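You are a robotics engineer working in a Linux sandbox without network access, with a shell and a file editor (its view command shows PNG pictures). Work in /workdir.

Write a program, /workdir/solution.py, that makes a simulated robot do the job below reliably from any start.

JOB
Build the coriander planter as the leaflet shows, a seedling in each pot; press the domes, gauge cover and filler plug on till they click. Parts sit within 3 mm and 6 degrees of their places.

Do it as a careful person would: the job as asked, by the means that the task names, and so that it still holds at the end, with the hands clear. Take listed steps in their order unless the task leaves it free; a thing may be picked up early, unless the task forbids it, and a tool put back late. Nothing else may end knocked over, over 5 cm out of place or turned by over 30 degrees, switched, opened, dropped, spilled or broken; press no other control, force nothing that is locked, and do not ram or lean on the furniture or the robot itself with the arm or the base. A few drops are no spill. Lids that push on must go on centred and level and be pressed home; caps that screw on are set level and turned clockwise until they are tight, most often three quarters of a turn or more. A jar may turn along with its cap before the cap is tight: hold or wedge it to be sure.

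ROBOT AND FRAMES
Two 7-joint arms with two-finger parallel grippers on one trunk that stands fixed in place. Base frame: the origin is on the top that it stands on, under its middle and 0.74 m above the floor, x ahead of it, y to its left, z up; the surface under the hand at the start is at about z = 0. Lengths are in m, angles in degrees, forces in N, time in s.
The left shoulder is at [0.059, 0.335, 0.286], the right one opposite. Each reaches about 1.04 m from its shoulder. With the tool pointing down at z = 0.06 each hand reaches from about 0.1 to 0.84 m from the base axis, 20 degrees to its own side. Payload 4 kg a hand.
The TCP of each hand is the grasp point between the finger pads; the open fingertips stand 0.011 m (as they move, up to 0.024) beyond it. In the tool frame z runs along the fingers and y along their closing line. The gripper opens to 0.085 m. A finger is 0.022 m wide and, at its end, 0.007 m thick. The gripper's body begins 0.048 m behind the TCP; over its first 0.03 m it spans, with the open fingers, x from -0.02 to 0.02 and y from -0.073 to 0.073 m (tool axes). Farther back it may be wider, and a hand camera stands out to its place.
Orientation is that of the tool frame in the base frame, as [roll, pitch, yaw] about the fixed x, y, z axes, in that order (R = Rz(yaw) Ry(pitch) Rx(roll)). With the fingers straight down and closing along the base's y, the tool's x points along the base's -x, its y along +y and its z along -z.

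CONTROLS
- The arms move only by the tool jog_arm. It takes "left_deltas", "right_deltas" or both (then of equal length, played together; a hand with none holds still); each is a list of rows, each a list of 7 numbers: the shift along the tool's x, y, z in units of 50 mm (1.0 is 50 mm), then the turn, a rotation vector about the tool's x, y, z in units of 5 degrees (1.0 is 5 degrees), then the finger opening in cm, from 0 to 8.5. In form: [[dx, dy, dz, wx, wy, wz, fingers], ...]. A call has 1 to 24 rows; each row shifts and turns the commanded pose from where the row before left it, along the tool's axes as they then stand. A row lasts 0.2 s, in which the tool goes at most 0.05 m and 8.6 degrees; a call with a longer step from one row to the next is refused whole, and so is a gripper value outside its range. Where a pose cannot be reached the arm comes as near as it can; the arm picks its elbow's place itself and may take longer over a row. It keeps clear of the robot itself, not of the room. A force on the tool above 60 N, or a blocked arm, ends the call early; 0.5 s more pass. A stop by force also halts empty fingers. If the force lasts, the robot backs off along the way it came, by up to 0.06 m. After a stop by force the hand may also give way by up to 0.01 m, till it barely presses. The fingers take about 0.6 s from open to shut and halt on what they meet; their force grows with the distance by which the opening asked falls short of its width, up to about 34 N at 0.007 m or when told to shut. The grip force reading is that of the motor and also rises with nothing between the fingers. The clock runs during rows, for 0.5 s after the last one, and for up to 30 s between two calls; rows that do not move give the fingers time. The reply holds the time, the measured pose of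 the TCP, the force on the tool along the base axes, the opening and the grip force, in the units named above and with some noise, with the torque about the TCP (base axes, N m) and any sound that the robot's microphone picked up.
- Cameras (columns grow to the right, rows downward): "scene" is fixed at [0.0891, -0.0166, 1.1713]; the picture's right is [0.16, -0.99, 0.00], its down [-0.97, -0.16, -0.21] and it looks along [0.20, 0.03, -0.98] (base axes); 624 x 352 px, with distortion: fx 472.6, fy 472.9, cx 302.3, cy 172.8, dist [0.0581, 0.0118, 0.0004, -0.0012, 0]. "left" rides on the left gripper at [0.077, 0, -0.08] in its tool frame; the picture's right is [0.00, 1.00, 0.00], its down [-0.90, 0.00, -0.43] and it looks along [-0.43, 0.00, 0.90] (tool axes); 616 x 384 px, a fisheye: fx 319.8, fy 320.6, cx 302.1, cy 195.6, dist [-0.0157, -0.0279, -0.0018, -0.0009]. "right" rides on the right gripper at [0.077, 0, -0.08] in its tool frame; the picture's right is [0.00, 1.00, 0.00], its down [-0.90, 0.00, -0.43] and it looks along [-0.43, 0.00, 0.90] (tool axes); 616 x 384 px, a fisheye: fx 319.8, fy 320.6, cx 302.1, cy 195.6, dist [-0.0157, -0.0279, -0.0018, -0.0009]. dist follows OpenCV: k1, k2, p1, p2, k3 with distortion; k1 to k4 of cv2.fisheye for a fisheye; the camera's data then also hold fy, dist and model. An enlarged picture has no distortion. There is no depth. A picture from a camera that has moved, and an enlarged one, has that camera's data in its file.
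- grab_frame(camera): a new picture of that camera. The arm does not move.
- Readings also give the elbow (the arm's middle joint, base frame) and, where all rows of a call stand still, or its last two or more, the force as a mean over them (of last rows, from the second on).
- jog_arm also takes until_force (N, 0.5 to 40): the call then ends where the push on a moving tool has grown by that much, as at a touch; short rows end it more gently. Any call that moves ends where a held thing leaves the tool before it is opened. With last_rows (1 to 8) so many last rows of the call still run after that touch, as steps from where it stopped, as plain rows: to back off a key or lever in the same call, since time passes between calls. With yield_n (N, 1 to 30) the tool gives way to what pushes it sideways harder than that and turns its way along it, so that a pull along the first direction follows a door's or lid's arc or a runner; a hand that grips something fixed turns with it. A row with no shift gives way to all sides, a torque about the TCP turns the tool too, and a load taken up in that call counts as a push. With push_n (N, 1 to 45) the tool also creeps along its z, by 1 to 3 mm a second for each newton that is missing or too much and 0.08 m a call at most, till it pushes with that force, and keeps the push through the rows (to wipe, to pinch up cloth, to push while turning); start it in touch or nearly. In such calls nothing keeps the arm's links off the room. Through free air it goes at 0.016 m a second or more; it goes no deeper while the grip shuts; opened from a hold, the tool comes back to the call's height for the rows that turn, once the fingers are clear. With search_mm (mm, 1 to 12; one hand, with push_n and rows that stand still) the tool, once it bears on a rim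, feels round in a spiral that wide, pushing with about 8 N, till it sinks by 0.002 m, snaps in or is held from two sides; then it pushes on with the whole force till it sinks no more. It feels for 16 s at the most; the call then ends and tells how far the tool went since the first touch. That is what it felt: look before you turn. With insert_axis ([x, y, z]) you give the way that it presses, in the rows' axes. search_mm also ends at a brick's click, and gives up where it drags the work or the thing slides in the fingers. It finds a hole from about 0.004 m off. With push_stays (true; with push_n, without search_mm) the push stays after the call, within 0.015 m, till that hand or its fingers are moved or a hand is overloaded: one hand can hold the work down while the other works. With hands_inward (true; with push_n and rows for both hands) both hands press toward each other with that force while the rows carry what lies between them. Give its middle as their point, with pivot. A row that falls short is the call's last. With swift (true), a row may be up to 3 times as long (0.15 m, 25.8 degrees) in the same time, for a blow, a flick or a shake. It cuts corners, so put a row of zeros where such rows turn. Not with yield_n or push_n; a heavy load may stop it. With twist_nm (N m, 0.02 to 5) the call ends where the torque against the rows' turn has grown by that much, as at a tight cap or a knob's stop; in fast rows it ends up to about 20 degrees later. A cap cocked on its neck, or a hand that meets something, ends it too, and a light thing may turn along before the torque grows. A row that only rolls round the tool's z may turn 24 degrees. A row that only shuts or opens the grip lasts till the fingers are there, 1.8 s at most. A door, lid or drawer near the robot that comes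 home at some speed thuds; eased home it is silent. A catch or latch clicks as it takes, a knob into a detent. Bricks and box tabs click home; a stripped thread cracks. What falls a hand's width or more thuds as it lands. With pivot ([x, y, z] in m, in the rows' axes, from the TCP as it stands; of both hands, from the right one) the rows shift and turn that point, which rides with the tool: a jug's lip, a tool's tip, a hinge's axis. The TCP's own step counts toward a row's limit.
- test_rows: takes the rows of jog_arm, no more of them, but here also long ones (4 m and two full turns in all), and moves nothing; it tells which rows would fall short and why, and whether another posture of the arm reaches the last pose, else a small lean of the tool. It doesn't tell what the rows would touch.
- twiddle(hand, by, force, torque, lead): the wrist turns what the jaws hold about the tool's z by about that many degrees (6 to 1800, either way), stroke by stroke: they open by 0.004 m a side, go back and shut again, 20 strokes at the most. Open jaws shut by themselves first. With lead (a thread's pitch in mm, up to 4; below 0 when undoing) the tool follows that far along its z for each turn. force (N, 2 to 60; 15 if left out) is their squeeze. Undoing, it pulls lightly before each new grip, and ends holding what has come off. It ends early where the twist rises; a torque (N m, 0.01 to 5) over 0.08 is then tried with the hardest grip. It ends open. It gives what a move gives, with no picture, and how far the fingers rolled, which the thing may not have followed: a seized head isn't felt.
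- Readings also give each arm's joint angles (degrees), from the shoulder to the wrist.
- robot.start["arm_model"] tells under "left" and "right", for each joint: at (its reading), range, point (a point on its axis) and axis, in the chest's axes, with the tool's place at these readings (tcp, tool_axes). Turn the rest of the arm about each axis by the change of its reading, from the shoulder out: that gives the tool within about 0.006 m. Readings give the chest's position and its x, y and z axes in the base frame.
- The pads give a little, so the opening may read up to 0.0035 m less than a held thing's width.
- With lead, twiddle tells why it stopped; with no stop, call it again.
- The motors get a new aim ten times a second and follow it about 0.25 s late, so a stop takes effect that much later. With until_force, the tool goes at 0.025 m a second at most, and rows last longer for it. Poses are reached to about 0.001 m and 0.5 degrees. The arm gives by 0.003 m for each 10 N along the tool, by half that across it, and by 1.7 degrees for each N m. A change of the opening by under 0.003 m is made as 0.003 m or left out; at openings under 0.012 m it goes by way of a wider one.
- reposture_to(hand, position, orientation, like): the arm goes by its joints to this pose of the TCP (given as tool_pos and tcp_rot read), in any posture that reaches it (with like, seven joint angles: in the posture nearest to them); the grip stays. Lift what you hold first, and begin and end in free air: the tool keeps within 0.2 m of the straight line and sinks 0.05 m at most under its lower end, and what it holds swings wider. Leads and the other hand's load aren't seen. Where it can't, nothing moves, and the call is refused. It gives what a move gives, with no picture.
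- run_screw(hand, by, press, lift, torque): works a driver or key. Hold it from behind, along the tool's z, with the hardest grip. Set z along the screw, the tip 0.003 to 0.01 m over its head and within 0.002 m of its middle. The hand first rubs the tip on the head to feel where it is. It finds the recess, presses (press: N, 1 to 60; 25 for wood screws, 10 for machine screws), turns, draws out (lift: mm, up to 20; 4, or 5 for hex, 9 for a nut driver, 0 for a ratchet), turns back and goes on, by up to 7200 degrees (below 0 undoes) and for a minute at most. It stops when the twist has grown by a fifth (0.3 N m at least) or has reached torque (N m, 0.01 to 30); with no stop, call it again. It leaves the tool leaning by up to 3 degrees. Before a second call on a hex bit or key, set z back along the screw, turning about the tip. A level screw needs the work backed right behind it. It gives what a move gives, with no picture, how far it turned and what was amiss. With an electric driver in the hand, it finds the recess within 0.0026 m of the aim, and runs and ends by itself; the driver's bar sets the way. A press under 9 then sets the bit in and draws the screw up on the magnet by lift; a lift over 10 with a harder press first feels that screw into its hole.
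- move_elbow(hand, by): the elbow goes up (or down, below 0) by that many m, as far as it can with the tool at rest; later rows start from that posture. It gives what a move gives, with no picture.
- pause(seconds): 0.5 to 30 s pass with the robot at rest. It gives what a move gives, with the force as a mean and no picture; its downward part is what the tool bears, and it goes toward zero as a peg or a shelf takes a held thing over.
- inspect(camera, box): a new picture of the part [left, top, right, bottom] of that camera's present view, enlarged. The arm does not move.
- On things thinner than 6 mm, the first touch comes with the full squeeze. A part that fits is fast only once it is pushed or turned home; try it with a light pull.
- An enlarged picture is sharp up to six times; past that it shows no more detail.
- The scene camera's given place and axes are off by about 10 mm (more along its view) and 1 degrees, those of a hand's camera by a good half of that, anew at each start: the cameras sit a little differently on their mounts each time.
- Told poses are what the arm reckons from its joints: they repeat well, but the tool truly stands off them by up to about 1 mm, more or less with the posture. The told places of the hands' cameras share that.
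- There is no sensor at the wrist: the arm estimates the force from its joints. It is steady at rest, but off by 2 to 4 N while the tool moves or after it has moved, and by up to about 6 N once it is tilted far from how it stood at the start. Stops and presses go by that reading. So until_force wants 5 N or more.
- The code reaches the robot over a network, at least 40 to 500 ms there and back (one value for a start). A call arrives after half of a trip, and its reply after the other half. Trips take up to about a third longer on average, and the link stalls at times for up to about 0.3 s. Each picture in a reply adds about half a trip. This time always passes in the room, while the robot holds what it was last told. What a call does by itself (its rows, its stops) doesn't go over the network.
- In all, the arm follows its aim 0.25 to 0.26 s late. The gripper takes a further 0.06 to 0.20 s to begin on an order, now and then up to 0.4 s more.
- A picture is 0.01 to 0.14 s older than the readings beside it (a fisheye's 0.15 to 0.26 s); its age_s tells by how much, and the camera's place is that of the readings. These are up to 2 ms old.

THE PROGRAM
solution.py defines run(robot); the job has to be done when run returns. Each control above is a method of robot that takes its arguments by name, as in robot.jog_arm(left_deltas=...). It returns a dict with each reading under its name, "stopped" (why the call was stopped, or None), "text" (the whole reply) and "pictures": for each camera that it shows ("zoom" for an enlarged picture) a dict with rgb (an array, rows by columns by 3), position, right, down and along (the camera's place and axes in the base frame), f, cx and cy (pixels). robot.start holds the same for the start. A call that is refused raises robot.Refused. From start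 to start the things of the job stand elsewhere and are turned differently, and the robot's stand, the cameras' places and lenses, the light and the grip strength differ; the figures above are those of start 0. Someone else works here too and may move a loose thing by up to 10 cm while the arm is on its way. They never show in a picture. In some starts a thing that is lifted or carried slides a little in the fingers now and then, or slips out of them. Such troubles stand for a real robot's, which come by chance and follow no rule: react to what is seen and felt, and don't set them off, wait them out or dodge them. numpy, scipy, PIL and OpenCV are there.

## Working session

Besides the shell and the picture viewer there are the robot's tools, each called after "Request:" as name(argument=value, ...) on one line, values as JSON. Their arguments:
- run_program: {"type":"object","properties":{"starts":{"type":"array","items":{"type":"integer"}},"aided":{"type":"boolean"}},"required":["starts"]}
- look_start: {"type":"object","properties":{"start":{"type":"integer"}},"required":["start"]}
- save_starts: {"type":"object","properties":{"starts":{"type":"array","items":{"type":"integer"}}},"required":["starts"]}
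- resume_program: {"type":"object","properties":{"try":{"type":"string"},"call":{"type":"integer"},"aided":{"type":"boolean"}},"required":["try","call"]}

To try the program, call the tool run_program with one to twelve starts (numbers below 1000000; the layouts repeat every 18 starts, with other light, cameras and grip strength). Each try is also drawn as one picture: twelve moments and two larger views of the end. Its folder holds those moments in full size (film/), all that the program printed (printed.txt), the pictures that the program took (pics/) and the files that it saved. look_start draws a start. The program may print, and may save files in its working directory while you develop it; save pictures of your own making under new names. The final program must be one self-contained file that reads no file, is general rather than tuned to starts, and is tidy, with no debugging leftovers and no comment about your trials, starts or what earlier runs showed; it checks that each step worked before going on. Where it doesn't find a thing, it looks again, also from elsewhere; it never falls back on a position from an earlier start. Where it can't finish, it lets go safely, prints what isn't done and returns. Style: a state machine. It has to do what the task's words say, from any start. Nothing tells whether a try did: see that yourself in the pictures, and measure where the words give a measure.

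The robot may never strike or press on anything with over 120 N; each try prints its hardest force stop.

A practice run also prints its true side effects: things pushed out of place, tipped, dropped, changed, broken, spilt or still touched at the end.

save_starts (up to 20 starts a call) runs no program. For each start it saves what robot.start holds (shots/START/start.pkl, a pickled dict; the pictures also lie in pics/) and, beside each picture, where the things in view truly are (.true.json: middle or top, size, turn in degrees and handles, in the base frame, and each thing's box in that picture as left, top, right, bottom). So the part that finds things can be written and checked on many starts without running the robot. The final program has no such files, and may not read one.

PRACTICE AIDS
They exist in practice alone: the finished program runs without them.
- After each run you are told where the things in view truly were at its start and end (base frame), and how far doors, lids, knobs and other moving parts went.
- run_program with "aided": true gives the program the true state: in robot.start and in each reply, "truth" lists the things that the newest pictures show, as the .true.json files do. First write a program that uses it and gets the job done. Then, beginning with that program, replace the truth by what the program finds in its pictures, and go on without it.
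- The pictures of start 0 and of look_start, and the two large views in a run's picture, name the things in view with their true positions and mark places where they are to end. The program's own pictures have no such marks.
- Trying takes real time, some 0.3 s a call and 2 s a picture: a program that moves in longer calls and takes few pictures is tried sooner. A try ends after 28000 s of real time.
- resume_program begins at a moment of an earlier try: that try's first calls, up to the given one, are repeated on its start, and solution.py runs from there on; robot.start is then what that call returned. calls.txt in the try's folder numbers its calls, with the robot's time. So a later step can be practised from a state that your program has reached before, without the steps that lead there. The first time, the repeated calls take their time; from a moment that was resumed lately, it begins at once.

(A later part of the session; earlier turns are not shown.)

```bash
cd /workdir; cat src/f_arm.py
```

```text
# ---------------------------------------------------------------- moving an arm

OPEN = 0.085
JOINT_MARGIN = 10
TRANSIT_ROOM = 0.025
GIVE = 0.0003
PAD = 0.011
LINK = 0.055
# Ways in which a part may have slid in the fingers: across them and along them (mm), and round their closing line (degrees).
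SLIPS = [(0, 0, 0)] + [(0, z, pitch) for z in (0, 7, -7) for pitch in (0, 12, -12) if z or pitch] + [(7, 0, 0), (-7, 0, 0)]


def swing(a, b, way=0):
    """Poses on a straight line from a to b that turn about the vertical the short way, or else the long way."""
    D = b.R @ a.R.T
    twist = np.degrees(np.arctan2(D[1, 0] - D[0, 1], D[0, 0] + D[1, 1]))
    twist -= 360 * np.sign(twist) * way
    w = to_rotvec(a.R.T @ turn(UP, -twist) @ b.R)
    n = int(max(1, np.ceil(np.linalg.norm(b.p - a.p) / 0.045), np.ceil(np.hypot(twist, np.degrees(np.linalg.norm(w))) / 7.5)))
    return [Pose(a.p + (b.p - a.p) * t, turn(UP, twist * t) @ a.R @ from_rotvec(w * t)) for t in np.arange(1, n + 1) / n]


def raised(pose, height):
    return pose.shifted(UP * max(0.0, height - pose.p[2]))


def backed_off(tool, by):
    return tool.shifted(-by * tool.axis)


def stacked(poses):
    return np.array([pose.p for pose in poses]), np.array([pose.R for pose in poses])


@dataclass
class Route:
    """A way through free air: tool poses to jog along, then postures to go through, then poses again."""
    leave: list
    postures: list
    arrive: list


class Arm:
    def __init__(self, robot, hand, scene):
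        self.robot, self.hand, self.scene = robot, hand, scene
        self.chain = Chain(robot.start, hand)
        self.side = np.sign(self.chain.shoulder[1])
        self.other = None
        self.load = self.hold = None
        self.opening, self.clicked, self.shunned = OPEN, False, []
        self.read(robot.start)
        self.lens = robot.start["pictures"][hand]
        self.mount = self.pose.inverse() @ camera_pose(self.lens)
        self.correction = np.zeros(6)
        foot = self.chain.shoulder * (1, 1, 0)
        self.column = [rod(foot, foot + 0.22 * UP, 0.047), rod(foot + 0.2 * UP, foot + 0.34 * UP, 0.066)]
        self.guard = [solid.grown(by) for solid, by in zip(self.column, (0.0125, 0.005))]

    def read(self, reply):
        self.reply = reply
        self.q = np.array(reply[self.hand + "_joint angles"])
        self.pose = Pose(np.array(reply[self.hand + "_tool_pos"]),
                         Rotation.from_euler("xyz", reply[self.hand + "_tcp_rot"], degrees=True).as_matrix())
        self.gap = reply[self.hand + "_finger_gap"]
        self.force = np.array(reply[self.hand + "_contact_force"])
        self.clicked |= any(word in str(reply.get("heard")) for word in ("snap", "click"))

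    # What the arm takes up.

    def link_balls(self, q):
        points = self.chain.forward(q)[3]
        t = np.linspace(0, 1, 8)[:, None]
        line = [points[..., i, None, :] * (1 - t) + points[..., j, None, :] * t for i, j in ((1, 3), (3, 5), (5, 6))]
        centres = np.concatenate([line[0][..., 2:, :], line[1], line[2][..., 1:5, :]], -2)
        return np.concatenate([centres, np.full(centres.shape[:-1] + (1,), LINK)], -1)

    def tool_balls(self, opening=None):
        balls = hand_balls(self.gap if opening is None or self.load else opening)
        return np.vstack([balls, carried(self.load.kind.balls, self.load.pose.p, self.load.pose.R)]) if self.load else balls

    def links(self):
        points = self.chain.forward(self.q)[3]
        return self.column + [rod(points[i], points[j], LINK).grown(0.002) for i, j in ((1, 3), (3, 5), (5, 6))]

    def body(self):
        return self.links() + [solid.moved(self.pose) for solid in (peg(0, 0, (-150, 25), 75), peg(60, 0, (-180, -70), 50))]

    def obstacles(self):
        return self.scene.solids() + self.other.body() + self.other.guard

    def room(self, q, balls, solids):
        """Least room round the hand and the links, in each of the postures."""
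        p, R = self.chain.forward(q)[:2]
        return np.minimum(clearance(solids + self.guard, carried(balls, p, R)), clearance(solids, self.link_balls(q)))

    # Planning.

    def effort(self, p, R):
        """How awkward each of the poses is to take from the present posture; infinite where out of reach."""
        q = self.chain.postures(p, R, np.arange(-60, 61, 20.0))
        margin, travel = self.chain.margin(q), np.abs(q - self.q)
        elbow = self.chain.forward(np.nan_to_num(q))[3][..., 3, 2]
        cost = (travel.max(-1) + travel.sum(-1) / 4) / 200 + np.maximum(30 - margin, 0) / 15 + np.maximum(0.55 - elbow, 0) * 5
        cost += np.maximum(20 - np.abs(q[..., 5]), 0) / 20
        return np.where(margin > JOINT_MARGIN - 3, cost, np.inf).min(-1)

    def reaches_down(self, points):
        """Whether the hand can work at each of the points with its fingers straight down."""
        points = np.reshape(points, (-1, 3))
        R = np.broadcast_to(tool_down(180), (len(points), 3, 3))
        return np.all([self.chain.margin(self.chain.postures(points + UP * up, R, np.zeros(1))).max(-1) > JOINT_MARGIN + 1
                       for up in (0, 0.03, 0.1)], 0)

    def traces(self, q, poses):
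        """The postures along the poses, or None where the arm would come near a limit or drop its elbow."""
        path, good = self.chain.follow(q, poses)
        least = min(JOINT_MARGIN, self.chain.margin(q) - 0.5)
        fine = good and self.chain.margin(path).min() > least and self.chain.margin(path[-1]) > JOINT_MARGIN
        return path if fine else None

    def can_go_on(self, q, stops, solids):
        """Whether the arm can follow straight lines through the stops with its links clear."""
        poses = [pose for a, b in zip(stops, stops[1:]) for pose in between(a, b, 0.03, 6)]
        path = self.traces(q, poses or stops)
        return path is not None and clearance(solids, self.link_balls(path)).min() > 0.01

    def elbow_droop(self, q):
        """How far the elbow is swivelled from its highest place, in degrees."""
        shoulder, elbow, wrist = self.chain.forward(q)[3][[1, 3, 5]]
        line = unit(wrist - shoulder)
        return angle_between(np.cross(line, elbow - shoulder), np.cross(line, UP))

    def route(self, stops, opening=None, by_joints=False):
        """A clear way to the first of the stops, from where the others can be reached; None if there is none."""
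        solids, balls, goal = self.obstacles(), self.tool_balls(opening), stops[0]
        end = clearance(solids + self.guard, carried(balls, goal.p, goal.R))
        needed = min(TRANSIT_ROOM, end - 0.002, self.room(self.q, balls, solids) - 0.002)
        find = self.joint_route if by_joints else self.jog_route
        return find(stops, solids, lambda path: self.room(path, balls, solids).min() > needed)

    def jog_route(self, stops, solids, is_clear):
        goal = stops[0]
        for height, detour in ((0, False), (0.16, False), (0.23, False), (0.32, False), (0.32, True)):
            a, b = raised(self.pose, height), raised(goal, height)
            for way in (0, 1):
                across = swing(a, b, way)
                if detour:
                    half = across[len(across) // 2]
                    via = Pose(np.array([0.38, np.clip(half.p[1], -0.3, 0.3), height]), half.R)
                    across = swing(a, via) + swing(via, b)
                poses = (swing(self.pose, a) if a.p[2] > self.pose.p[2] else []) + across + (swing(b, goal) if b.p[2] > goal.p[2] else [])
                path = self.traces(self.q, poses)
                if path is not None and self.elbow_droop(path[-1]) < 40 and is_clear(path) and self.can_go_on(path[-1], stops, solids):
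                    return Route(poses, [], [])
        return None

    def joint_route(self, stops, solids, is_clear):
        goal = stops[0]
        for lift, height in ((0.25, 0.25), (0.36, 0.36), (0.16, 0.16), (0, 0.25), (0.25, 0)):
            leave, top = swing(self.pose, raised(self.pose, lift)), raised(goal, height)
            out, smooth = self.chain.follow(self.q, leave)
            if not smooth or self.chain.margin(out).min() < min(JOINT_MARGIN / 2, self.chain.margin(self.q) - 0.5):
                continue
            q = self.chain.postures(top.p[None], top.R[None])[0]
            q, miss = self.chain.settle(q[self.chain.margin(q) > JOINT_MARGIN], top.p, top.R, 6)
            q = q[miss < 0.001]
            cost = np.abs(q - out[-1]).max(-1) / 4 + [self.elbow_droop(one) for one in q] - np.minimum(self.chain.margin(q), 30)
            for end in q[np.argsort(cost)[:6]]:
                arrive = swing(top, goal)
                down = self.traces(end, arrive)
                line = np.linspace(out[-1], end, int(np.abs(end - out[-1]).max() / 5) + 2)
                if down is not None and is_clear(np.vstack([out, line, down])) and self.can_go_on(down[-1], stops, solids):
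                    return Route(leave, self.legs(line), arrive)
        return None

    def legs(self, line):
        """The fewest postures that cut a line of postures into legs on which the tool keeps near a straight line."""
        p = self.chain.forward(line)[0]
        for count in range(1, 6):
            cuts = np.linspace(0, len(line) - 1, count + 1).astype(int)
            if all(p[i:j + 1, 2].min() > min(p[i, 2], p[j, 2]) - 0.02
                   and np.linalg.norm(p[i:j + 1] - np.linspace(p[i], p[j], j + 1 - i), axis=1).max() < 0.15 for i, j in zip(cuts, cuts[1:])):
                break
        return list(line[cuts[1:]])

    def misgivings(self, tool):
        """A cost for going again where the arm has already failed."""
        return sum(2 for other in self.shunned if np.abs(tool.p - other.p).max() < 0.03 and apart(tool, other)[1] < 28)

    def costs(self, options, opening, solids):
        """What each of the (cost, stops, tag) options costs in all; infinite where it is out of reach or among the solids."""
        stops = list(zip(*[stops for _, stops, _ in options]))
        costs = np.array([cost + self.misgivings(stops[0]) for cost, stops, _ in options], float)
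        costs[clearance(solids + self.guard, carried(self.tool_balls(opening), *stacked(stops[0]))) < 0.003] = np.inf
        for poses in stops:
            costs[clearance(solids, carried(np.array([[0, 0, -self.chain.hand, LINK]]), *stacked(poses))) < 0.011] = np.inf
        return costs + np.max([self.effort(*stacked(poses)) for poses in stops], 0)

    def first_reachable(self, options, opening=None, tries=10):
        """The cheapest option to which there is a route, as (route, stops, tag); or None."""
        if not options:
            return None
        costs = self.costs(options, opening, self.obstacles())
        order = [i for i in np.argsort(costs) if np.isfinite(costs[i])]
        order = order[:tries // 2] + order[tries // 2::max(1, len(order) // tries)][:tries]
        for _, by_joints, i in sorted((costs[i] + 1.5 * by_joints, by_joints, i) for i in order for by_joints in (False, True)):
            route = self.route(options[i][1], opening, by_joints)
            if route:
                return (route, *options[i][1:])
        return None

    # Moving.

    def rows(self, poses):
        rows, at = [], self.pose
        for pose in poses:
            step = at.inverse() @ pose
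            rows.append([*map(float, step.p / 0.05), *map(float, np.degrees(to_rotvec(step.R)) / 5), round(self.opening * 100, 3)])
            at = pose
        return rows

    def play(self, rows, **options):
        """Plays the rows; True if they ran to their end."""
        for i in range(0, len(rows), 24):
            self.read(self.robot.jog_arm(**{self.hand + "_deltas": rows[i:i + 24]}, **options))
            self.check_load()
            if self.reply["stopped"]:
                return False
        return True

    def check_load(self):
        if self.load and self.gap < 0.6 * self.hold.width:
            self.load = None
            raise Setback(f"the {self.hand} hand lost its part")

    def jog(self, poses, **options):
        return self.play(self.rows(poses), **options)

    def still(self, count, **options):
        return self.play([[0, 0, 0, 0, 0, 0, round(self.opening * 100, 3)]] * count, **options)

    def follow(self, poses):
        """Jogs along the poses, and makes up for a small miss at their end."""
        if not poses:
            return
        if self.jog(poses + poses[-1:]) and not self.is_at(poses[-1]) and np.linalg.norm(self.force) < 8:
            self.jog(between(self.pose, poses[-1], 0.01, 4))
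        if self.reply["stopped"] or not self.is_at(poses[-1]):
            raise Setback(f"the {self.hand} arm stopped on its way ({self.reply['stopped'] or 'it fell short'})")

    def is_at(self, pose):
        distance, angle = apart(pose, self.pose)
        return distance < 0.005 and angle < 2.3

    def line(self, goal, step=0.03):
        self.follow(between(self.pose, goal, step, 7))

    def feel(self, goal, step, force):
        """Moves to the goal, unless it meets something first; True if it did not."""
        return self.jog(between(self.pose, goal, step, 3), until_force=force)

    def push(self, force, count, **options):
        """Pushes along the fingers for so many rows and eases off again."""
        self.still(count, push_n=force, **options)
        for _ in range(3):
            if -self.force @ self.pose.axis > 5:
                self.jog([self.pose.shifted(GIVE * (self.force @ self.pose.axis + 2) * self.pose.axis)])

    def fingers(self, opening):
        self.opening = opening
        self.still(2)

    def would_reach(self, goal):
        """Whether the robot itself finds the straight line to the goal in reach."""
        rows = self.rows(between(self.pose, goal, 0.02, 7))
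        return "fall short" not in self.robot.test_rows(**{self.hand + "_deltas": rows})["text"]

    def travel(self, route, opening=None):
        if opening is not None and not self.load:
            self.opening = opening
        self.follow(route.leave)
        for q in route.postures:
            self.take_posture(q)
        self.follow(route.arrive)

    def take_posture(self, q, halvings=3):
        """Goes by the joints to a posture; in shorter legs where the robot will not do it in one."""
        pose = self.chain.pose(q)
        angles = Rotation.from_matrix(pose.R).as_euler("xyz", degrees=True)
        try:
            self.read(self.robot.reposture_to(hand=self.hand, position=pose.p.tolist(), orientation=angles.tolist(), like=q.tolist()))
        except self.robot.Refused:
            if not halvings:
                raise Setback(f"the {self.hand} arm refused a change of posture")
            for part_way in ((self.q + q) / 2, q):
                self.take_posture(part_way, halvings - 1)
        self.check_load()
        if np.abs(self.q - q).max() > 15:
            raise Setback(f"the {self.hand} arm took another posture than planned")

    def go_to_any(self, options, opening=None):
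        """Travels to the best of the options and returns its stops and tag."""
        best = self.first_reachable(options, opening)
        if best is None:
            raise Setback(f"the {self.hand} arm finds no clear way")
        route, stops, tag = best
        self.shunned.append(stops[0])
        self.travel(route, opening)
        self.shunned.pop()
        return stops, tag

    def parking(self):
        out = turn(UP, 25 if self.side > 0 else -10)
        spot = self.chain.shoulder * (1, 1, 0) + out @ (0.5, 0, 0.74)
        return [(0, [Pose(spot, out @ turn(EY, -60) @ tool_down(yaw))], None) for yaw in range(60, 301, 30)]

    def park(self):
        """Lifts the hand out of the other arm's way."""
        if not any(self.is_at(stops[0]) for _, stops, _ in self.parking()):
            self.go_to_any(self.parking())

    # Holding a part.

    def take(self, part, hold):
        """Notes the part as held; a round one with its y along the fingers' closing line."""
        pose = hold.tool.inverse() @ part.pose
        self.hold, self.load = hold, Thing(part.kind, Pose(pose.p, frame_about(pose.axis)) if part.kind.round else pose)

    def held(self):
        return Thing(self.load.kind, self.pose @ self.load.pose)

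    def tool_for(self, goal):
        """The tool pose, nearest to the present one, that puts the held part at the goal."""
        held = self.held().pose
        return Pose(goal.p, righting(held.axis, goal.axis) @ held.R if self.load.kind.round else goal.R) @ self.load.pose.inverse()

    def measure_load(self, view, solids=()):
        """Finds where the part sits in the fingers."""
        kind = self.load.kind
        shape = kind.squeezed(min(1.0, (self.gap + 0.0007) / self.hold.width)) if kind.round else kind
        pads = self.pose @ Pose(UP * (fingertip(self.gap) - PAD), np.eye(3))
        guess, fits = Guess(self.held(), pads, (3, 0.7, 2, 0.7, 4, 0.7)), []
        for x, z, pitch in SLIPS:
            slipped = Thing(shape, guess.moved([x * MM, 0, z * MM, 0, np.radians(pitch), 0]))
            fits += refine([replace(guess, thing=slipped)], [view], (5, 3, 2, 1.2, 0.8), solids)
            fits[-1].belief = support(fits[-1], [view], solids)[0]
            if fits[0].belief > SURE:
                break
        fit = max(fits, key=lambda fit: fit.belief + 0.14 * (fit is fits[0]))
        self.load = Thing(kind, self.pose.inverse() @ fit.pose, fit.belief)

    def let_go(self, retreat):
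        self.load = None
        self.fingers(min(OPEN, max(self.gap, self.hold.width - 0.002) + 0.011))
        self.line(backed_off(self.pose, retreat), 0.015)

    # Looking.

    def camera(self):
        return (self.pose @ self.mount).nudged(self.correction)

    def look_at(self, target, distance, leans=(0, 15, 30), without=(), unlike=()):
        """Takes a picture from where the target lies open, leaning as little as it can, and from another side than the given views."""
        options, solids = [], self.scene.standing(without) + self.other.body() + self.column
        around = target + 0.04 * heading(np.arange(0, 360, 45)) + 0.02 * UP
        for lean, towards in [(lean, towards) for lean in leans for towards in range(0, 360, 60 if lean else 360)]:
            back = turn(UP, towards) @ turn(EY, lean) @ UP
            R, eye = frame_about(-back), target + distance * back
            cost = lean / 25 + 3 * hidden(solids, around, eye).mean()
            cost += sum(max(0, 28 - angle_between(back, view.camera.p - target)) / 5 for view in unlike)
            tools = [Pose(eye, R @ turn(UP, roll)) @ self.mount.inverse() for roll in range(0, 360, 20)]
            options += [(cost + max(0, angle_between(tool.axis, -UP) - 30) / 30, [tool], None) for tool in tools]
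        self.go_to_any(options, OPEN)
        view = self.snap()
        view.blockers += self.held().solids() if self.load else []
        return view

    def snap(self, points=None):
        """An enlarged picture round the points, or of the whole middle of the view."""
        height, width = self.lens["rgb"].shape[:2]
        centre, half = np.array([width, height]) / 2, height / 2
        if points is not None:
            q = self.camera().local(points)
            off = np.arctan2(np.hypot(q[:, 0], q[:, 1]), q[:, 2])[:, None]
            uv = unit(q[:, :2]) * off * self.lens["f"] + (self.lens["cx"], self.lens["cy"])
            half = np.clip(np.ptp(uv, axis=0).max() / 2 + 12, 52, half)
            centre = np.clip((uv.min(0) + uv.max(0)) / 2, half, (width - half, height - half))
        reply = self.robot.inspect(camera=self.hand, box=[int(v) for v in (*(centre - half), *(centre + half))])
        blockers = [solid.moved(self.pose).grown(0.002) for solid in finger_solids(self.gap)]
        return View(reply["pictures"]["zoom"], self, blockers + [solid.grown(0.008) for solid in self.links()[:3] + self.other.body()])
```

```bash
cd /workdir; cat src/g_grasp.py; cat x_debug.py; cat lg.sh
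```

```text
# ---------------------------------------------------------------- ways to hold a part

# In mm: the width and the fingertips' height for a hold from above; the width and the pads' height for a slanted one.
GRIPS = {WICK: (12, 21, 12, 24), FLOAT: (15, 82, 15, 85), PLUG: (29.4, 12, 29.4, 20), COVER: (29.3, 24, 29.5, 30),
         POT: (46.7, 41.2, 56, 37.6), SEEDLING: (35.4, 45, 35.4, 47), DOME: (53, 44, 53, 48)}
SLANTS = (180,) + tuple(side * slant for slant in (20, 35, 45, 55, 63, 90, 115, 135) for side in (1, -1))
STEEPEST = 64
REGRASP = 4


@dataclass
class Hold:
    """A tool pose that takes a part, the part's width there, and how far the fingers open for it."""
    tool: Pose
    width: float
    cost: float
    opening: float = OPEN

    def is_from_above(self, part):
        return angle_between(self.tool.axis, -part.pose.axis) < 5


def hold_at(tip, R, width, cost):
    return Hold(Pose(tip - fingertip(width) * R[:, 2], R), width, cost)


def deck_holds(deck):
    """By the handle, or by the web between the middle holes."""
    ways = [((0, 45, 14), 0, 10, 0), ((np.mean(STATIONS[1:3]), 0, 3), 90, 21, 2), ((np.mean(STATIONS[2:]), 0, 3), 90, 21, 2.5)]
    return [hold_at(deck.pose.apply(np.array(tip) * MM), deck.pose.R @ tool_down(yaw + flip), width * MM, cost)
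            for tip, yaw, width, cost in ways for flip in (0, 180)]


def can_stand(tool, width):
    """Whether a part can be stood on the table from this hold, given in the part's frame."""
    balls = carried(hand_balls(width + 0.011), tool.p, tool.R)
    return angle_between(tool.axis, -UP) < STEEPEST + 6 and (balls[:, 2] - balls[:, 3]).min() > 0.002


def holds(part, floor):
    """Ways to hold a part; the cost tells how far it then still is from being ready for its seat."""
    if not part.kind.round:
        return deck_holds(part)
    top_width, tip_height, side_width, pad_height = np.array(GRIPS[part.kind]) * MM
    axis = part.pose.axis
    frame = Pose(part.pose.p, turn(UP, heading_of(axis)) @ turn(EY, angle_between(axis, UP)))

    def bearings(slant, yaw=0):
        every = frame.R @ turn(UP, np.arange(0, 360, 15.0)) @ turn(EY, slant) @ tool_down(yaw)
        return [R for R in every if angle_between(R[:, 2], -UP) < STEEPEST and abs(R[2, 1]) < 0.6]

    sideways = []
    for slant in SLANTS:
        for R in bearings(slant):
            steepness = max(angle_between(R[:, 2], -UP), abs(slant) % 90)
            sideways.append(hold_at(frame.apply(pad_height * UP) + PAD * R[:, 2], R, side_width, 2 * abs(R[2, 1]) + max(0, steepness - 50) / 25))
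    sideways = off_the_floor(sideways, part, floor)
    for hold in sideways:
        hold.cost += REGRASP * (1 if can_stand(frame.inverse() @ hold.tool, side_width) else 2)
    by_its_ends = [hold_at(part.middle + PAD * R[:, 2], R, part.kind.height, 2 * REGRASP + 1.5)
                   for R in bearings(90, 90) + bearings(90, 270) if is_lying(part) and part.kind in (WICK, PLUG, COVER, POT)]
    return [hold_at(frame.apply(tip_height * UP), R, top_width, 0) for R in bearings(0)] + sideways + off_the_floor(by_its_ends, part, floor)


def off_the_floor(holds, part, floor):
    """Holds of one width, drawn back till the fingertips clear the floor; without those whose pads would then miss the part."""
    if not holds:
        return []
    axis, width = part.pose.axis, holds[0].width
    p, R = stacked([hold.tool for hold in holds])
    tips = np.vstack([balls[balls[:, 2] > -0.01] for balls in (hand_balls(width), hand_balls(width + 0.016))])
    back = -unit(R[..., 2] - np.outer(R[..., 2] @ axis, axis)) if is_lying(part) else np.tile(UP, (len(holds), 1))
    lifts = np.zeros((len(holds), 1))
    for _ in range(4):
        lifts[:, 0] += np.maximum(0.0017 - clearance(floor, carried(tips, p + lifts * back, R)), 0) / np.maximum(back[:, 2], 0.3)
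    return [replace(hold, tool=hold.tool.shifted(lift * way)) for hold, lift, way in zip(holds, lifts, back)
            if lift < PAD * np.abs(way @ hold.tool.R[:, ::2]).sum() - 0.0035]


def hand_room(tools, width, opening, solids, floor, load=None):
    """For each tool pose, the least room round the hand on its way in and as it shuts; negative where the floor is in the way."""
    p, R = stacked(tools)
    opened = hand_balls(opening)
    balls = np.vstack([hand_balls(width), opened] + [opened - (0, 0, back, 0) for back in (0.012, 0.03, 0.055)])
    balls = carried(balls, p, R)
    return np.where(clearance(floor, balls) > 0.0003, clearance(solids, balls), -1)


def clear_holds(part, solids, floor, least=0.0015):
    """The holds for which there is room, each with the fingers' opening that suits it best."""
    clear, every = [], holds(part, floor)
    for width in {hold.width for hold in every}:
        group = [hold for hold in every if hold.width == width]
        plays = np.array([0.008, 0.005, 0.003])
        rooms = np.array([hand_room([hold.tool for hold in group], width, width + 2 * play, solids, floor) for play in plays])
        margins = np.minimum(rooms, plays[:, None])
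        for hold, margin, room in zip(group, margins.T, rooms.T):
            best = margin.argmax()
            if margin[best] > least:
                crowding = (0.008 - margin[best]) * 200 + max(0, 0.02 - room[best]) * 25
                clear.append(Hold(hold.tool, width, hold.cost + crowding, width + 2 * plays[best]))
    return clear


def free_spots(scene, reach, arms, count=8):
    """Level spots within the arms' reach with much room round them, rather near a point, each with a cost."""
    low, high = scene.table_top()
    spots = grid(np.maximum(low + 0.1, (0.15, -1)), high - 0.1, 0.02, scene.ground).reshape(-1, 3)
    ring = spots[:, None] + 0.05 * heading(np.arange(0, 360, 30))
    spots = spots[(np.ptp(scene.ground(ring), axis=1) < MM) & (spots[:, 2] < 0.014)]
    for arm in arms:
        spots = spots[arm.reaches_down(spots + 0.04 * UP) & (np.linalg.norm(spots - arm.chain.shoulder, axis=1) > 0.4)]
    balls = np.stack([np.c_[spots + UP * height, np.zeros(len(spots))] for height in (0.01, 0.04, 0.08)], 1)
    room = clearance(scene.standing(), balls, 0.09)
    cost = np.where(room > 0.045, (0.09 - room) * 40 + np.linalg.norm(spots - reach, axis=1) * 2, np.inf)
    chosen = []
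    while len(chosen) < count and np.isfinite(cost.min()):
        chosen.append((spots[cost.argmin()], cost.min()))
        cost[np.linalg.norm(spots - chosen[-1][0], axis=1) < 0.06] = np.inf
    return chosen


def set_down_bearing(load, width):
    """How a held part is best set down: its turn with the tool's yaw at zero, and the height of its middle."""
    kind, tool = load.kind, tool_down(0)
    axis = tool @ load.pose.axis
    pitch, height = LYING[kind]
    if can_stand(load.pose.inverse(), width):
        goal, height = UP, kind.height / 2
    elif angle_between(axis, UP) < pitch + STEEPEST:
        goal = turn(UP, heading_of(axis)) @ turn(EY, pitch) @ UP
    else:
        goal, height = -UP, kind.height / 2
    return righting(axis, goal) @ tool @ load.pose.R, height


def uprighting_tools(part):
    """Tool poses that take a lying part so that it can be stood up."""
    width, height = np.array(GRIPS[part.kind][2:]) * MM
    frame = turn(UP, heading_of(part.pose.axis)) @ turn(EY, LYING[part.kind][0] - 45)
    return [hold_at(part.pose.apply(height * UP), frame @ tool_down(yaw), width, 0).tool for yaw in (0, 180)]

# ---- debugging hooks
import time, pickle, traceback, sys as _sys
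_LOG = open('log.txt', 'w')
_T0 = time.process_time(); _N = [0]; _J = []
def log(*a):
    j = _J[0] if _J else None
    print(f"[{max(x.reply['time_s'] for x in j.arms) if j else 0:6.1f} c{_N[0]} cpu{time.process_time()-_T0:.0f}]", *a, file=_LOG, flush=True)
def mm(v): return np.round(np.asarray(v)*1000, 1).tolist()
def desc(t): return f"{t.kind.name}@{np.round(t.middle*1000).astype(int).tolist()} ax{np.round(t.pose.axis,2).tolist()} b{t.belief:.2f}"
class _Robot:
    def __init__(s, r): s.r = r; s.start = r.start; s.Refused = r.Refused; s.pics = []
    def __getattr__(s, name):
        def call(**kw):
            _N[0] += 1
            try: rep = getattr(s.r, name)(**kw)
            except s.Refused as e:
                _N[0] -= 1; log('REFUSED', name, str(e)[:500], {k: np.round(v, 3).tolist() for k, v in kw.items() if k in ('like', 'position', 'orientation')}, [a.q.tolist() for a in _J[0].arms]); raise
            opts = {k: v for k, v in kw.items() if not k.endswith('deltas') and k not in ('like','position','orientation','box','camera')}
            h = 'left' if 'left_deltas' in kw else 'right' if 'right_deltas' in kw else kw.get('hand')
            if name == 'inspect': s.pics.append(_N[0])
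            extra = [l for l in rep['text'].split('\n') if not l.startswith(('left_', 'right_', 'time_s', 'chest', 'Picture', 'pictures', 'left joints', 'right joints'))] if name != 'inspect' else ''
            extra = [l.replace('the force on the tool changed by as much as was asked', 'touch').split('; the commanded pose')[0] for l in extra]
            if h and h+'_tool_pos' in rep and (opts or rep['stopped'] or extra or np.linalg.norm(rep[h+'_contact_force']) > 7 or _STATE[0] in ('INSERT', 'PRESS')):
                log('   ', name, opts, mm(rep[h+'_tool_pos']), 'F', rep[h+'_contact_force'], 'gap', rep[h+'_finger_gap'], ' | '.join(extra)[:400])
            elif name == 'test_rows' and 'fall short' in rep['text']: log('   ', rep['text'][:300])
            return rep
        return call
def overlay(view, things, name, solids=()):
    im = np.clip((view.image[:, :, ::-1]-10)*max(1, 110/view.image.mean()), 0, 255).astype(np.uint8).copy()
    for k, t in enumerate(things):
        P = t.pose.apply(outline(t.kind, t.pose.local(view.camera.p), 100 if t.kind.round else 300)[0])
        for u, v in view.project(P[~hidden(view.blockers+list(solids), P, view.camera.p)]):
            if abs(u) < 3000 and abs(v) < 3000: cv2.circle(im, (int(u*8), int(v*8)), 7, [(0,0,255),(255,0,255),(0,255,255)][k%3], -1, cv2.LINE_AA, 3)
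    cv2.imwrite(f'o{_N[0]:03d}_{name}.jpg', im, [cv2.IMWRITE_JPEG_QUALITY, 88])
def _wrap(cls, name, after=None, before=None):
    f = getattr(cls, name)
    def g(self, *a, **k):
        if before: before(self, *a)
        try: r = f(self, *a, **k)
        except Setback as e:
            if name in [s.name.lower() for s in State]: log('SETBACK', name, e)
            raise
        if after: after(self, r, *a)
        return r
    setattr(cls, name, g)
_STATE = ['']
for _s in State:
    if hasattr(Job, _s.name.lower()): _wrap(Job, _s.name.lower(), before=lambda j, n=_s.name: _STATE.__setitem__(0, n) or log(n, j.arm.hand, (desc(j.part) if n in ('APPROACH','GRASP') else '')))
def _scene(j): return dict(board=(j.scene.board.pose.p, j.scene.board.pose.R), fitted=[(s.part.pose.p, s.part.pose.R) if s.part else None for s in j.scene.seats],
    loose=[(t.kind.name, t.pose.p, t.pose.R, t.belief) for t in j.scene.loose], cor={a.hand: a.correction for a in j.arms}, q={a.hand: a.q for a in j.arms})
def _dump(j): pickle.dump(_scene(j), open(f'scene{_N[0]:03d}.pkl', 'wb'))
_wrap(Job, 'survey', lambda j, r: (_dump(j), log('\n  '.join(desc(t) for t in [j.scene.board, j.scene.seats[0].part]+sorted(j.scene.loose, key=lambda t: t.kind.name)), [(mm(a.correction[:3]), np.degrees(a.correction[3:]).round(2).tolist()) for a in j.arms])))
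_wrap(Job, 'look_round', lambda j, r, *a: overlay(j.views[0], [t for t in j.scene.loose if j.views[0].frames(t.middle)], 'look'))
_wrap(Job, 'grasp', lambda j, r: j.arm.load and log('    held', desc(j.part), 'gap', mm(j.arm.gap), 'w', mm(j.arm.hold.width), 'open', mm(j.arm.hold.opening), f'cost {j.arm.hold.cost:.1f} tilt {angle_between(j.arm.pose.axis,-UP):.0f} slant {angle_between(j.arm.load.pose.axis,-UP):.0f}', 'foot', mm(j.arm.load.pose.p), 'ax', j.arm.load.pose.axis.round(3)))
_SUP = []
_support = support
def support(t, views, solids=()):
    r = _support(t, views, solids); _SUP.append((t, r)); del _SUP[:-12]; return r
def _inhand(a, r, v, *x):
    j = _J[0]; n = 1 if a.load.belief > SURE and _SUP[-1][1][0] == a.load.belief else len(SLIPS)
    log('    in hand foot', mm(a.load.pose.p), 'ax', a.load.pose.axis.round(3), f'b{a.load.belief:.2f}', ' '.join(f'{s[1][0]*100:.0f}' for s in _SUP[-n:]) if n > 1 else '')
    overlay(v, [a.held()]+([j.seat.host.part] if j.seat and j.seat.host.part else []), 'hand')
_wrap(Arm, 'measure_load', _inhand)
_wrap(Job, 'aim', lambda j, r, *a: log('    aim', desc(j.part), f'all {_SUP[-2][1][0]:.2f} close {_SUP[-1][1][0]:.2f}/{_SUP[-1][1][1]:.1f}'))
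_wrap(Job, 'locate_seat', lambda j, r, *a: log('    seat', mm(j.seat.pose().p), f'yaw {heading_of(j.scene.carrier().pose.R[:,0]):.2f} b{r:.2f}'))
_wrap(Arm, 'let_go', before=lambda a, *x: log('    let go', mm(a.held().pose.p), 'rel seat', mm(_J[0].seat.pose().local(a.held().pose.p)), 'clicked' if a.clicked else ''))
def _home(j, r, seat, views):
    t, b = _SUP[-1]; log('    check', t.kind.name, mm(seat.pose().local(t.pose.p)), f'tilt {angle_between(t.pose.axis,UP):.1f} b{b[0]:.2f}/{b[1]:.1f}', 'ok' if r else 'BAD')
    overlay(views[0], [t], 'check')
_wrap(Job, 'is_home', _home)
_wrap(Job, 'try_again', before=lambda j, t: log('AGAIN', t, f'{j.height():.1f}'))
_META = []
def _snap(a, v, *x):
    _META.append(dict(call=_N[0], hand=a.hand, pose=(a.pose.p, a.pose.R), gap=a.gap, q={b.hand: b.q for b in (a, a.other)}, cor=a.correction.copy(), state=_STATE[0],
        load=a.load and (a.load.kind.name, a.load.pose.p, a.load.pose.R), scene=a.scene.board and _scene(_J[0]), seat=_J[0].seat and a.scene.seats.index(_J[0].seat)))
    pickle.dump(_META, open('views.pkl', 'wb'))
_wrap(Arm, 'snap', _snap)
MOST_SETBACKS, MOST_SWEEPS = 10, 1
_wrap(Arm, 'fingers', lambda a, r, o: o == 0 and log('    shut', mm(a.gap), a.reply[a.hand+'_gripper_force']))
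def run(robot):
    pickle.dump(dict(robot.start), open('start.pkl', 'wb'))
    j = Job(_Robot(robot)); _J.append(j)
    try: j.run()
    except Exception: log(traceback.format_exc()); print(traceback.format_exc()[-600:])
    log('END setbacks', j.setbacks)
#!/bin/bash
# lg.sh run from to
awk -v a=${2:-0} -v b=${3:-9999} '{ if (match($0,/ c[0-9]+ cpu/)) c=substr($0,RSTART+2,RLENGTH-6)+0; if (c>=a && c<=b) print }' runs/$1/log.txt | sed -E 's/^\[ *[0-9.]+ (c[0-9]+) cpu[0-9]+\]/\1/; s/jog_arm //; s/\(right hand\)|\(left hand\)//; s/  +/ /g' | cut -c1-${W:-200}
```

```bash
cd /workdir; ls runs | tail -8; grep -n "deck" runs/019_start37/log.txt | cut -c1-220 | head; echo; grep -n -E "SETBACK|AGAIN" runs/019_start37/log.txt | cut -c1-150 | head -12; echo;  grep -n "deck" runs/019_start40/log.txt | cut -c1-220 | head; echo; grep -n "deck" runs/019_start39/log.txt | cut -c1-220 | head -20; echo; grep -n "deck" runs/019_start36/log.txt | cut -c1-220 | head
```

```text
017_start22
018_start22
019_start36
019_start37
019_start39
019_start40
019_start42
019_start43
4:  deck@[418, 63, 28] ax[0.0, -0.0, 1.0] b0.90
137:[ 358.1 c168 cpu74] APPROACH left deck@[418, 63, 28] ax[0.0, -0.0, 1.0] b0.90
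138:[ 363.1 c172 cpu74] GRASP left deck@[418, 62, 28] ax[0.0, -0.0, 1.0] b0.90
139:[ 366.3 c174 cpu75]     aim deck@[418, 62, 28] ax[0.0, 0.0, 1.0] b0.90 all 0.91 close 0.83/0.9
142:[ 374.6 c179 cpu75]     held deck@[418, 62, 28] ax[0.0, 0.0, 1.0] b0.90 gap 10.0 w 10.0 open 26.0 cost 0.0 tilt 0 slant 0 foot [0.0, -45.0, 38.5] ax [ 0.  0. -1.]
160:[ 410.6 c202 cpu76]     check deck [-0.0, -0.3, 2.2] tilt 0.9 b0.68/0.6 ok

202:[ 502.7 c248 cpu89] AGAIN does not go in 8.9
279:[ 646.2 c329 cpu105] AGAIN sticks 9.0
288:[ 656.4 c335 cpu106] AGAIN sticks 8.5
298:[ 667.3 c342 cpu106] AGAIN sticks 8.3
299:[ 667.3 c342 cpu106] SETBACK insert the pot sticks
325:[ 714.6 c370 cpu112] AGAIN sticks 7.3
334:[ 724.6 c376 cpu113] AGAIN sticks 7.9
343:[ 735.0 c382 cpu113] AGAIN sticks 7.9
344:[ 735.0 c382 cpu113] SETBACK insert the pot sticks
369:[ 780.5 c409 cpu119] AGAIN sticks 7.7
378:[ 790.6 c415 cpu120] AGAIN sticks 7.6
387:[ 801.0 c421 cpu120] AGAIN sticks 6.8

4:  deck@[455, -85, 28] ax[-0.0, 0.0, 1.0] b0.94
108:[ 245.5 c125 cpu60] APPROACH left deck@[455, -85, 28] ax[-0.0, 0.0, 1.0] b0.94
109:[ 250.5 c129 cpu60] GRASP left deck@[454, -86, 28] ax[-0.0, 0.0, 1.0] b0.94
110:[ 253.8 c131 cpu60]     aim deck@[455, -86, 27] ax[-0.0, 0.0, 1.0] b0.94 all 0.87 close 0.74/0.8
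113:[ 261.4 c136 cpu60]     held deck@[455, -86, 27] ax[-0.0, 0.0, 1.0] b0.94 gap 10.1 w 10.0 open 26.0 cost 0.0 tilt 0 slant 0 foot [0.0, 45.0, 38.5] ax [ 0.  0. -1.]
132:[ 294.1 c160 cpu62]     check deck [-0.2, -0.1, 2.6] tilt 1.3 b0.72/0.6 ok

4:  deck@[454, 16, 28] ax[-0.0, -0.0, 1.0] b0.92
140:[ 281.3 c153 cpu66] APPROACH right deck@[454, 16, 28] ax[-0.0, -0.0, 1.0] b0.92
141:[ 285.6 c157 cpu66] GRASP right deck@[457, 15, 28] ax[-0.0, -0.0, 1.0] b0.92
142:[ 289.7 c159 cpu66]     aim deck@[457, 15, 28] ax[-0.0, -0.0, 1.0] b0.92 all 0.73 close 0.30/0.9
145:[ 296.8 c164 cpu66]     held deck@[457, 15, 28] ax[-0.0, -0.0, 1.0] b0.92 gap 9.9 w 10.0 open 26.0 cost 0.0 tilt 0 slant 0 foot [0.0, 45.0, 38.5] ax [ 0. -0. -1.]
191:[ 409.7 c206 cpu68]     check deck [-0.2, 0.6, -0.2] tilt 0.3 b0.10/0.5 BAD
194:[ 423.3 c213 cpu70]     check deck [0.4, 0.5, -2.2] tilt 1.9 b0.19/1.6 BAD
195:[ 423.3 c213 cpu70] SETBACK verify the deck is not home
198:[ 425.7 c215 cpu70] APPROACH right deck@[266, 84, 90] ax[0.0, -0.0, 1.0] b1.00
199:[ 430.1 c219 cpu71] SETBACK approach the deck is not seen clearly
202:[ 435.2 c220 cpu72] APPROACH left deck@[266, 84, 90] ax[0.0, -0.0, 1.0] b1.00
203:[ 441.6 c224 cpu73] SETBACK approach the deck is not seen clearly
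206:[ 441.6 c224 cpu73] APPROACH left deck@[266, 84, 90] ax[0.0, -0.0, 1.0] b1.00
207:[ 446.1 c228 cpu74] SETBACK approach the deck is not seen clearly
210:[ 446.1 c228 cpu74] APPROACH left deck@[266, 84, 90] ax[0.0, -0.0, 1.0] b1.00
211:[ 450.9 c232 cpu75] SETBACK approach the deck is not seen clearly
214:[ 450.9 c232 cpu75] APPROACH left deck@[266, 84, 90] ax[0.0, -0.0, 1.0] b1.00
215:[ 455.3 c236 cpu76] GRASP left deck@[269, -69, 90] ax[0.0, -0.0, 1.0] b1.00
216:[ 462.4 c242 cpu79] SETBACK grasp the deck is not where it was seen
217:[ 462.4 c242 cpu79] SETBACK grasp the deck is not where it was seen

4:  deck@[439, 49, 28] ax[0.0, 0.0, 1.0] b0.92
109:[ 265.1 c123 cpu59] APPROACH left deck@[439, 49, 28] ax[0.0, 0.0, 1.0] b0.92
110:[ 270.8 c127 cpu60] GRASP left deck@[440, 48, 28] ax[0.0, 0.0, 1.0] b0.92
111:[ 274.3 c129 cpu60]     aim deck@[440, 48, 28] ax[0.0, 0.0, 1.0] b0.92 all 0.95 close 0.89/0.9
114:[ 283.4 c134 cpu60]     held deck@[440, 48, 28] ax[0.0, 0.0, 1.0] b0.92 gap 9.9 w 10.0 open 16.0 cost 1.5 tilt 0 slant 0 foot [-0.0, -45.0, 38.5] ax [ 0.  0. -1.]
132:[ 326.3 c158 cpu61]     check deck [-0.1, -0.3, 1.5] tilt 0.6 b0.73/0.6 ok
```

```bash
cd /workdir; ./lg.sh 019_start37 179 335 | grep -v -E "^c[0-9]+ (CHOOSE|APPROACH)" | head -130
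```

```text
c179 held deck@[418, 62, 28] ax[0.0, 0.0, 1.0] b0.90 gap 10.0 w 10.0 open 26.0 cost 0.0 tilt 0 slant 0 foot [0.0, -45.0, 38.5] ax [ 0. 0. -1.]
c179 CARRY left 
c181 seat [290.1, 14.9, 74.1] yaw -89.96 b0.00
c185 CARRY left 
c187 seat [290.2, 19.8, 74.1] yaw -89.95 b0.00
c193 in hand foot [-0.0, -44.9, 39.4] ax [ 0. -0.002 -1. ] b0.68 
c194 {'until_force': 8} [334.7, 19.2, 133.7] F [0.8, 0.4, -0.7] gap 0.01 
c194 INSERT left 
c195 seat [290.4, 19.4, 74.1] yaw -90.01 b0.00
c195 in hand foot [0.2, -44.5, 39.2] ax [-0.019 -0.004 -1. ] b0.54 54 19 17 28 17 19 32 21 29 41 40
c196 {'until_force': 7} [335.2, 20.3, 124.0] F [0.4, -0.3, -1.3] gap 0.01 
c197 {'until_force': 6} [335.4, 20.1, 119.3] F [0.4, -0.9, -0.8] gap 0.01 stopped in row 6 : touch
c198 {'push_n': 10} [335.3, 19.8, 116.9] F [-0.8, 0.1, 7.8] gap 0.01 
c199 {} [335.3, 19.8, 116.9] F [-0.3, -0.6, 4.7] gap 0.01 
c199 let go [290.4, 19.3, 78.0] rel seat [0.1, 0.0, 4.0] 
c200 {} [335.3, 19.8, 116.8] F [0.6, 0.0, 1.0] gap 0.0212 
c201 {} [335.7, 21.3, 184.9] F [1.2, 0.3, -0.5] gap 0.0212 
c201 VERIFY left 
c202 check deck [-0.0, -0.3, 2.2] tilt 0.9 b0.68/0.6 ok
c207 GRASP right float@[271, -370, 67] ax[-0.0, 0.0, 1.0] b0.77
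c209 reposture_to {'hand': 'right'} [271.1, -369.3, 250.5] F [-1.6, -1.2, 0.5] gap 0.0852 
c211 aim float@[271, -369, 67] ax[-0.0, 0.0, 1.0] b0.77 all 0.79 close 0.88/0.9
c214 {'until_force': 9} [270.6, -369.7, 118.3] F [-1.3, -0.2, -0.3] gap 0.0308 
c215 shut 14.8 36.8
c216 held float@[271, -369, 67] ax[-0.0, 0.0, 1.0] b0.77 gap 14.8 w 15.0 open 31.0 cost 0.0 tilt 0 slant 0 foot [-0.0, 0.0, 106.5] ax [ 0. 0. -1.]
c216 CARRY right 
c218 seat [315.1, -116.5, 18.1] yaw -89.61 b0.64
c219 in hand foot [0.8, 0.4, 106.8] ax [ 0. -0.002 -1. ] b0.74 
c220 {'until_force': 8} [316.8, -115.8, 215.0] F [-0.9, -1.9, 1.6] gap 0.0148 
c220 INSERT right 
c221 seat [314.8, -116.4, 18.1] yaw -89.54 b0.60
c221 in hand foot [1.2, 0.6, 106.7] ax [ 0.002 -0.004 -1. ] b0.61 61 47 30 39 23 23 52 33 19 47 52
c222 {'until_force': 7} [315.6, -115.7, 206.0] F [0.2, -1.1, 0.6] gap 0.0148 
c223 {'until_force': 6} [315.2, -116.0, 134.3] F [-0.7, -0.4, -0.1] gap 0.0148 
c224 {'until_force': 6} [316.4, -116.2, 124.4] F [0.2, -1.0, 0.5] gap 0.0148 stopped in row 4 : touch
c224 let go [314.4, -117.0, 17.7] rel seat [0.5, -0.4, -0.5] 
c225 {} [316.4, -116.2, 124.4] F [0.1, -0.9, -0.1] gap 0.0256 
c226 {} [315.8, -116.1, 194.8] F [1.2, -1.0, -0.1] gap 0.0256 
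c226 VERIFY right 
c227 check float [0.2, -0.2, -0.4] tilt 0.5 b0.53/0.3 ok
c231 GRASP right filler plug@[479, -423, 12] ax[-0.0, 0.0, 1.0] b0.51
c233 reposture_to {'hand': 'right'} [464.3, -392.7, 452.5] F [-1.8, 0.2, 0.7] gap 0.0848 
c234 reposture_to {'hand': 'right'} [479.5, -423.1, 249.6] F [-0.9, -1.1, 1.2] gap 0.0848 
c236 aim filler plug@[478, -422, 12] ax[0.0, 0.0, 1.0] b0.51 all 0.64 close 0.76/0.7
c239 {'until_force': 9} [478.4, -423.1, 35.9] F [-0.6, -1.5, 0.6] gap 0.046 
c240 shut 28.9 36.7
c241 held filler plug@[478, -422, 12] ax[0.0, 0.0, 1.0] b0.51 gap 28.9 w 29.4 open 45.4 cost 0.0 tilt 0 slant 0 foot [0.0, 0.0, 35.8] ax [ 0. 0. -1.]
c241 CARRY right 
c243 seat [267.3, -117.3, 76.1] yaw -89.68 b0.56
c244 in hand foot [0.9, 0.6, 36.2] ax [-0.021 -0.001 -1. ] b0.93 
c245 {'until_force': 8} [267.8, -116.9, 134.2] F [0.4, -2.2, -0.4] gap 0.0289 
c245 INSERT right 
c246 seat [267.0, -117.4, 76.1] yaw -89.77 b0.69
c246 in hand foot [0.2, 0.7, 36.3] ax [-0.012 -0.002 -1. ] b0.63 
c247 {'until_force': 7} [267.5, -117.3, 126.2] F [0.2, -1.1, -0.2] gap 0.0289 
c248 {'until_force': 6} [267.4, -117.0, 121.3] F [-1.7, -1.2, 0.5] gap 0.0289 stopped in row 6 : touch
c248 AGAIN does not go in 8.9
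c249 {} [268.3, -116.8, 132.4] F [1.4, 0.6, -1.1] gap 0.0289 
c249 INSERT right 
c250 seat [267.2, -117.1, 76.1] yaw -89.67 b0.68
c250 in hand foot [-0.3, 0.6, 36.5] ax [-0.008 -0.001 -1. ] b0.63 
c251 {'until_force': 7} [267.4, -116.7, 125.5] F [2.4, -0.4, 0.7] gap 0.0289 
c252 {'until_force': 6} [267.5, -116.5, 122.2] F [-0.2, -1.0, 2.9] gap 0.0289 stopped in row 6 : touch
c253 {'push_n': 12, 'search_mm': 4} [265.2, -116.7, 118.2] F [0.8, -2.3, 2.2] gap 0.0289 the right tool went since the first touch: [-0.0023, -0.0002, -0.0028] | stopped in row 5 : it sank and bears a
c253 PRESS right 
c254 {'push_n': 28} [265.3, -116.7, 113.5] F [-2.1, -4.8, 27.8] gap 0.0289 heard: snap
c255 {} [265.4, -116.8, 113.7] F [0.4, 0.1, 7.7] gap 0.0289 
c256 {} [265.4, -116.8, 113.7] F [0.8, 0.5, 5.1] gap 0.0289 
c257 {} [265.4, -116.8, 113.7] F [1.4, 1.1, 1.4] gap 0.0289 
c257 let go [265.6, -117.0, 77.2] rel seat [-0.1, -1.6, 1.1] clicked
c258 {} [265.4, -116.7, 113.7] F [1.3, 1.2, 0.6] gap 0.0396 
c259 {} [264.2, -117.5, 183.7] F [0.7, 0.1, 1.3] gap 0.0396 
c259 VERIFY right 
c260 check filler plug [-0.3, -1.4, 0.3] tilt 0.2 b0.86/0.7 ok
c264 GRASP right gauge cover@[427, -162, 25] ax[0.97, -0.26, 0.01] b0.87
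c266 aim gauge cover@[427, -162, 27] ax[0.97, -0.26, 0.01] b0.87 all 0.83 close 0.89/1.0
c269 {'until_force': 9} [437.8, -160.3, 43.9] F [2.0, 1.4, -0.9] gap 0.0452 
c270 shut 27.9 36.3
c271 held gauge cover@[427, -162, 27] ax[0.97, -0.26, 0.01] b0.87 gap 27.9 w 29.5 open 45.5 cost 5.2 tilt 31 slant 63 foot [-23.2, -0.0, 33.3] ax [ 0.891 -0. -0.454]
c271 RESET right 
c274 in hand foot [-23.6, 1.1, 33.4] ax [ 0.888 0.002 -0.461] b0.76 
c275 {'until_force': 7} [452.7, -31.1, 56.2] F [0.0, -0.5, -1.1] gap 0.0279 
c276 {'until_force': 5} [452.2, -31.3, 49.8] F [0.0, -0.5, -1.8] gap 0.0279 stopped in row 11 : touch
c276 let go [450.1, -12.5, 13.5] rel seat [-103.6, 135.5, -72.5] clicked
c282 GRASP right gauge cover@[449, -13, 38] ax[-0.0, 0.0, 1.0] b0.88
c284 reposture_to {'hand': 'right'} [449.2, -12.3, 250.4] F [0.0, -1.6, 1.5] gap 0.0852 
c286 aim gauge cover@[449, -13, 38] ax[-0.0, 0.0, 1.0] b0.88 all 0.88 close 0.80/1.0
c289 {'until_force': 9} [449.0, -12.4, 59.8] F [-0.7, 0.2, -0.3] gap 0.0452 
c290 shut 29.6 36.8
c291 held gauge cover@[449, -13, 38] ax[-0.0, 0.0, 1.0] b0.88 gap 29.6 w 29.3 open 45.3 cost 0.0 tilt 0 slant 0 foot [0.0, 0.0, 47.8] ax [-0. 0. -1.]
c291 CARRY right 
c293 seat [314.4, -116.2, 86.1] yaw -89.87 b0.65
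c294 in hand foot [-0.5, 1.3, 47.2] ax [ 0.013 -0.003 -1. ] b0.74 
c295 {'until_force': 8} [314.1, -115.8, 188.4] F [0.7, -0.1, -0.2] gap 0.0296 
c295 INSERT right 
c296 {'until_force': 7} [313.2, -116.0, 153.1] F [0.8, -0.1, 0.3] gap 0.0296 
c297 seat [314.6, -116.5, 86.1] yaw -90.03 b0.59
c297 in hand foot [-0.6, 1.4, 47.6] ax [ 0.01 0. -1. ] b0.64 
c298 {'until_force': 7} [313.0, -115.8, 146.4] F [-1.1, 0.8, 1.8] gap 0.0296 
c299 {'until_force': 6} [313.5, -115.7, 136.5] F [1.2, -1.7, 0.6] gap 0.0296 stopped in row 10 : touch
c299 PRESS right 
c300 {'push_n': 28} [314.2, -115.5, 135.1] F [-2.9, -5.9, 27.4] gap 0.0296 heard: snap
c301 {} [314.3, -115.4, 135.2] F [1.3, -2.1, 5.8] gap 0.0296 
c302 {} [314.3, -115.4, 135.2] F [1.6, -1.8, 5.8] gap 0.0296 
c303 {} [314.3, -115.4, 135.2] F [2.0, -1.7, 3.0] gap 0.0296 
c303 let go [315.3, -115.9, 87.6] rel seat [-0.6, 0.7, 1.5] clicked
c304 {} [313.3, -115.7, 135.0] F [1.2, -2.5, 0.9] gap 0.0404 
c305 {} [312.6, -115.8, 205.0] F [-2.1, -0.8, -1.4] gap 0.0404 
c305 VERIFY right 
c306 check gauge cover [-0.8, -0.4, 0.2] tilt 1.5 b0.54/1.0 ok
c308 reposture_to {'hand': 'right'} [552.5, -416.9, 739.9] F [-2.5, -1.8, 1.9] gap 0.0404 
c313 GRASP left pot@[496, 397, 38] ax[-0.0, 0.0, 1.0] b0.89
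c315 aim pot@[496, 397, 38] ax[-0.0, 0.0, 1.0] b0.89 all 0.84 close 0.72/0.8
c318 {'until_force': 9} [495.4, 397.5, 74.8] F [0.6, 0.0, 0.8] gap 0.0632 
c319 shut 41.6 36.2
c320 held pot@[496, 397, 38] ax[-0.0, 0.0, 1.0] b0.89 gap 41.6 w 46.7 open 62.7 cost 0.0 tilt 0 slant 0 foot [-0.0, 0.0, 62.9] ax [-0. 0. -1.]
c320 CARRY left 
c322 seat [291.0, 146.4, 50.1] yaw -90.21 b0.51
c323 in hand foot [0.3, 0.2, 63.8] ax [ 0.003 -0.001 -1. ] b0.48 48 32 13 30 37 17 17 45 42 22 17
c324 {'until_force': 8} [290.9, 146.5, 161.8] F [0.4, -0.2, 0.2] gap 0.0416 
c324 INSERT left 
c325 seat [291.4, 145.9, 50.1] yaw -90.28 b0.46
c325 in hand foot [-0.2, 0.3, 63.5] ax [ 0. -0.002 -1. ] b0.50 50 21 21 30 17 15 26 49 39 39 32
c326 {'until_force': 7} [291.6, 145.8, 153.2] F [0.5, -0.3, -0.2] gap 0.0416 
c327 {'until_force': 6} [291.3, 146.2, 122.7] F [0.3, 0.2, 2.5] gap 0.0416 stopped in row 12 : touch
c328 {'push_n': 10} [291.8, 145.8, 122.4] F [-0.5, 0.1, 9.5] gap 0.0416 
c329 {} [291.9, 145.8, 122.6] F [0.0, -0.5, 4.7] gap 0.0416 
c329 AGAIN sticks 9.0
c330 {} [291.8, 146.0, 157.8] F [-0.2, 0.8, 0.3] gap 0.0416 
c330 INSERT left 
```

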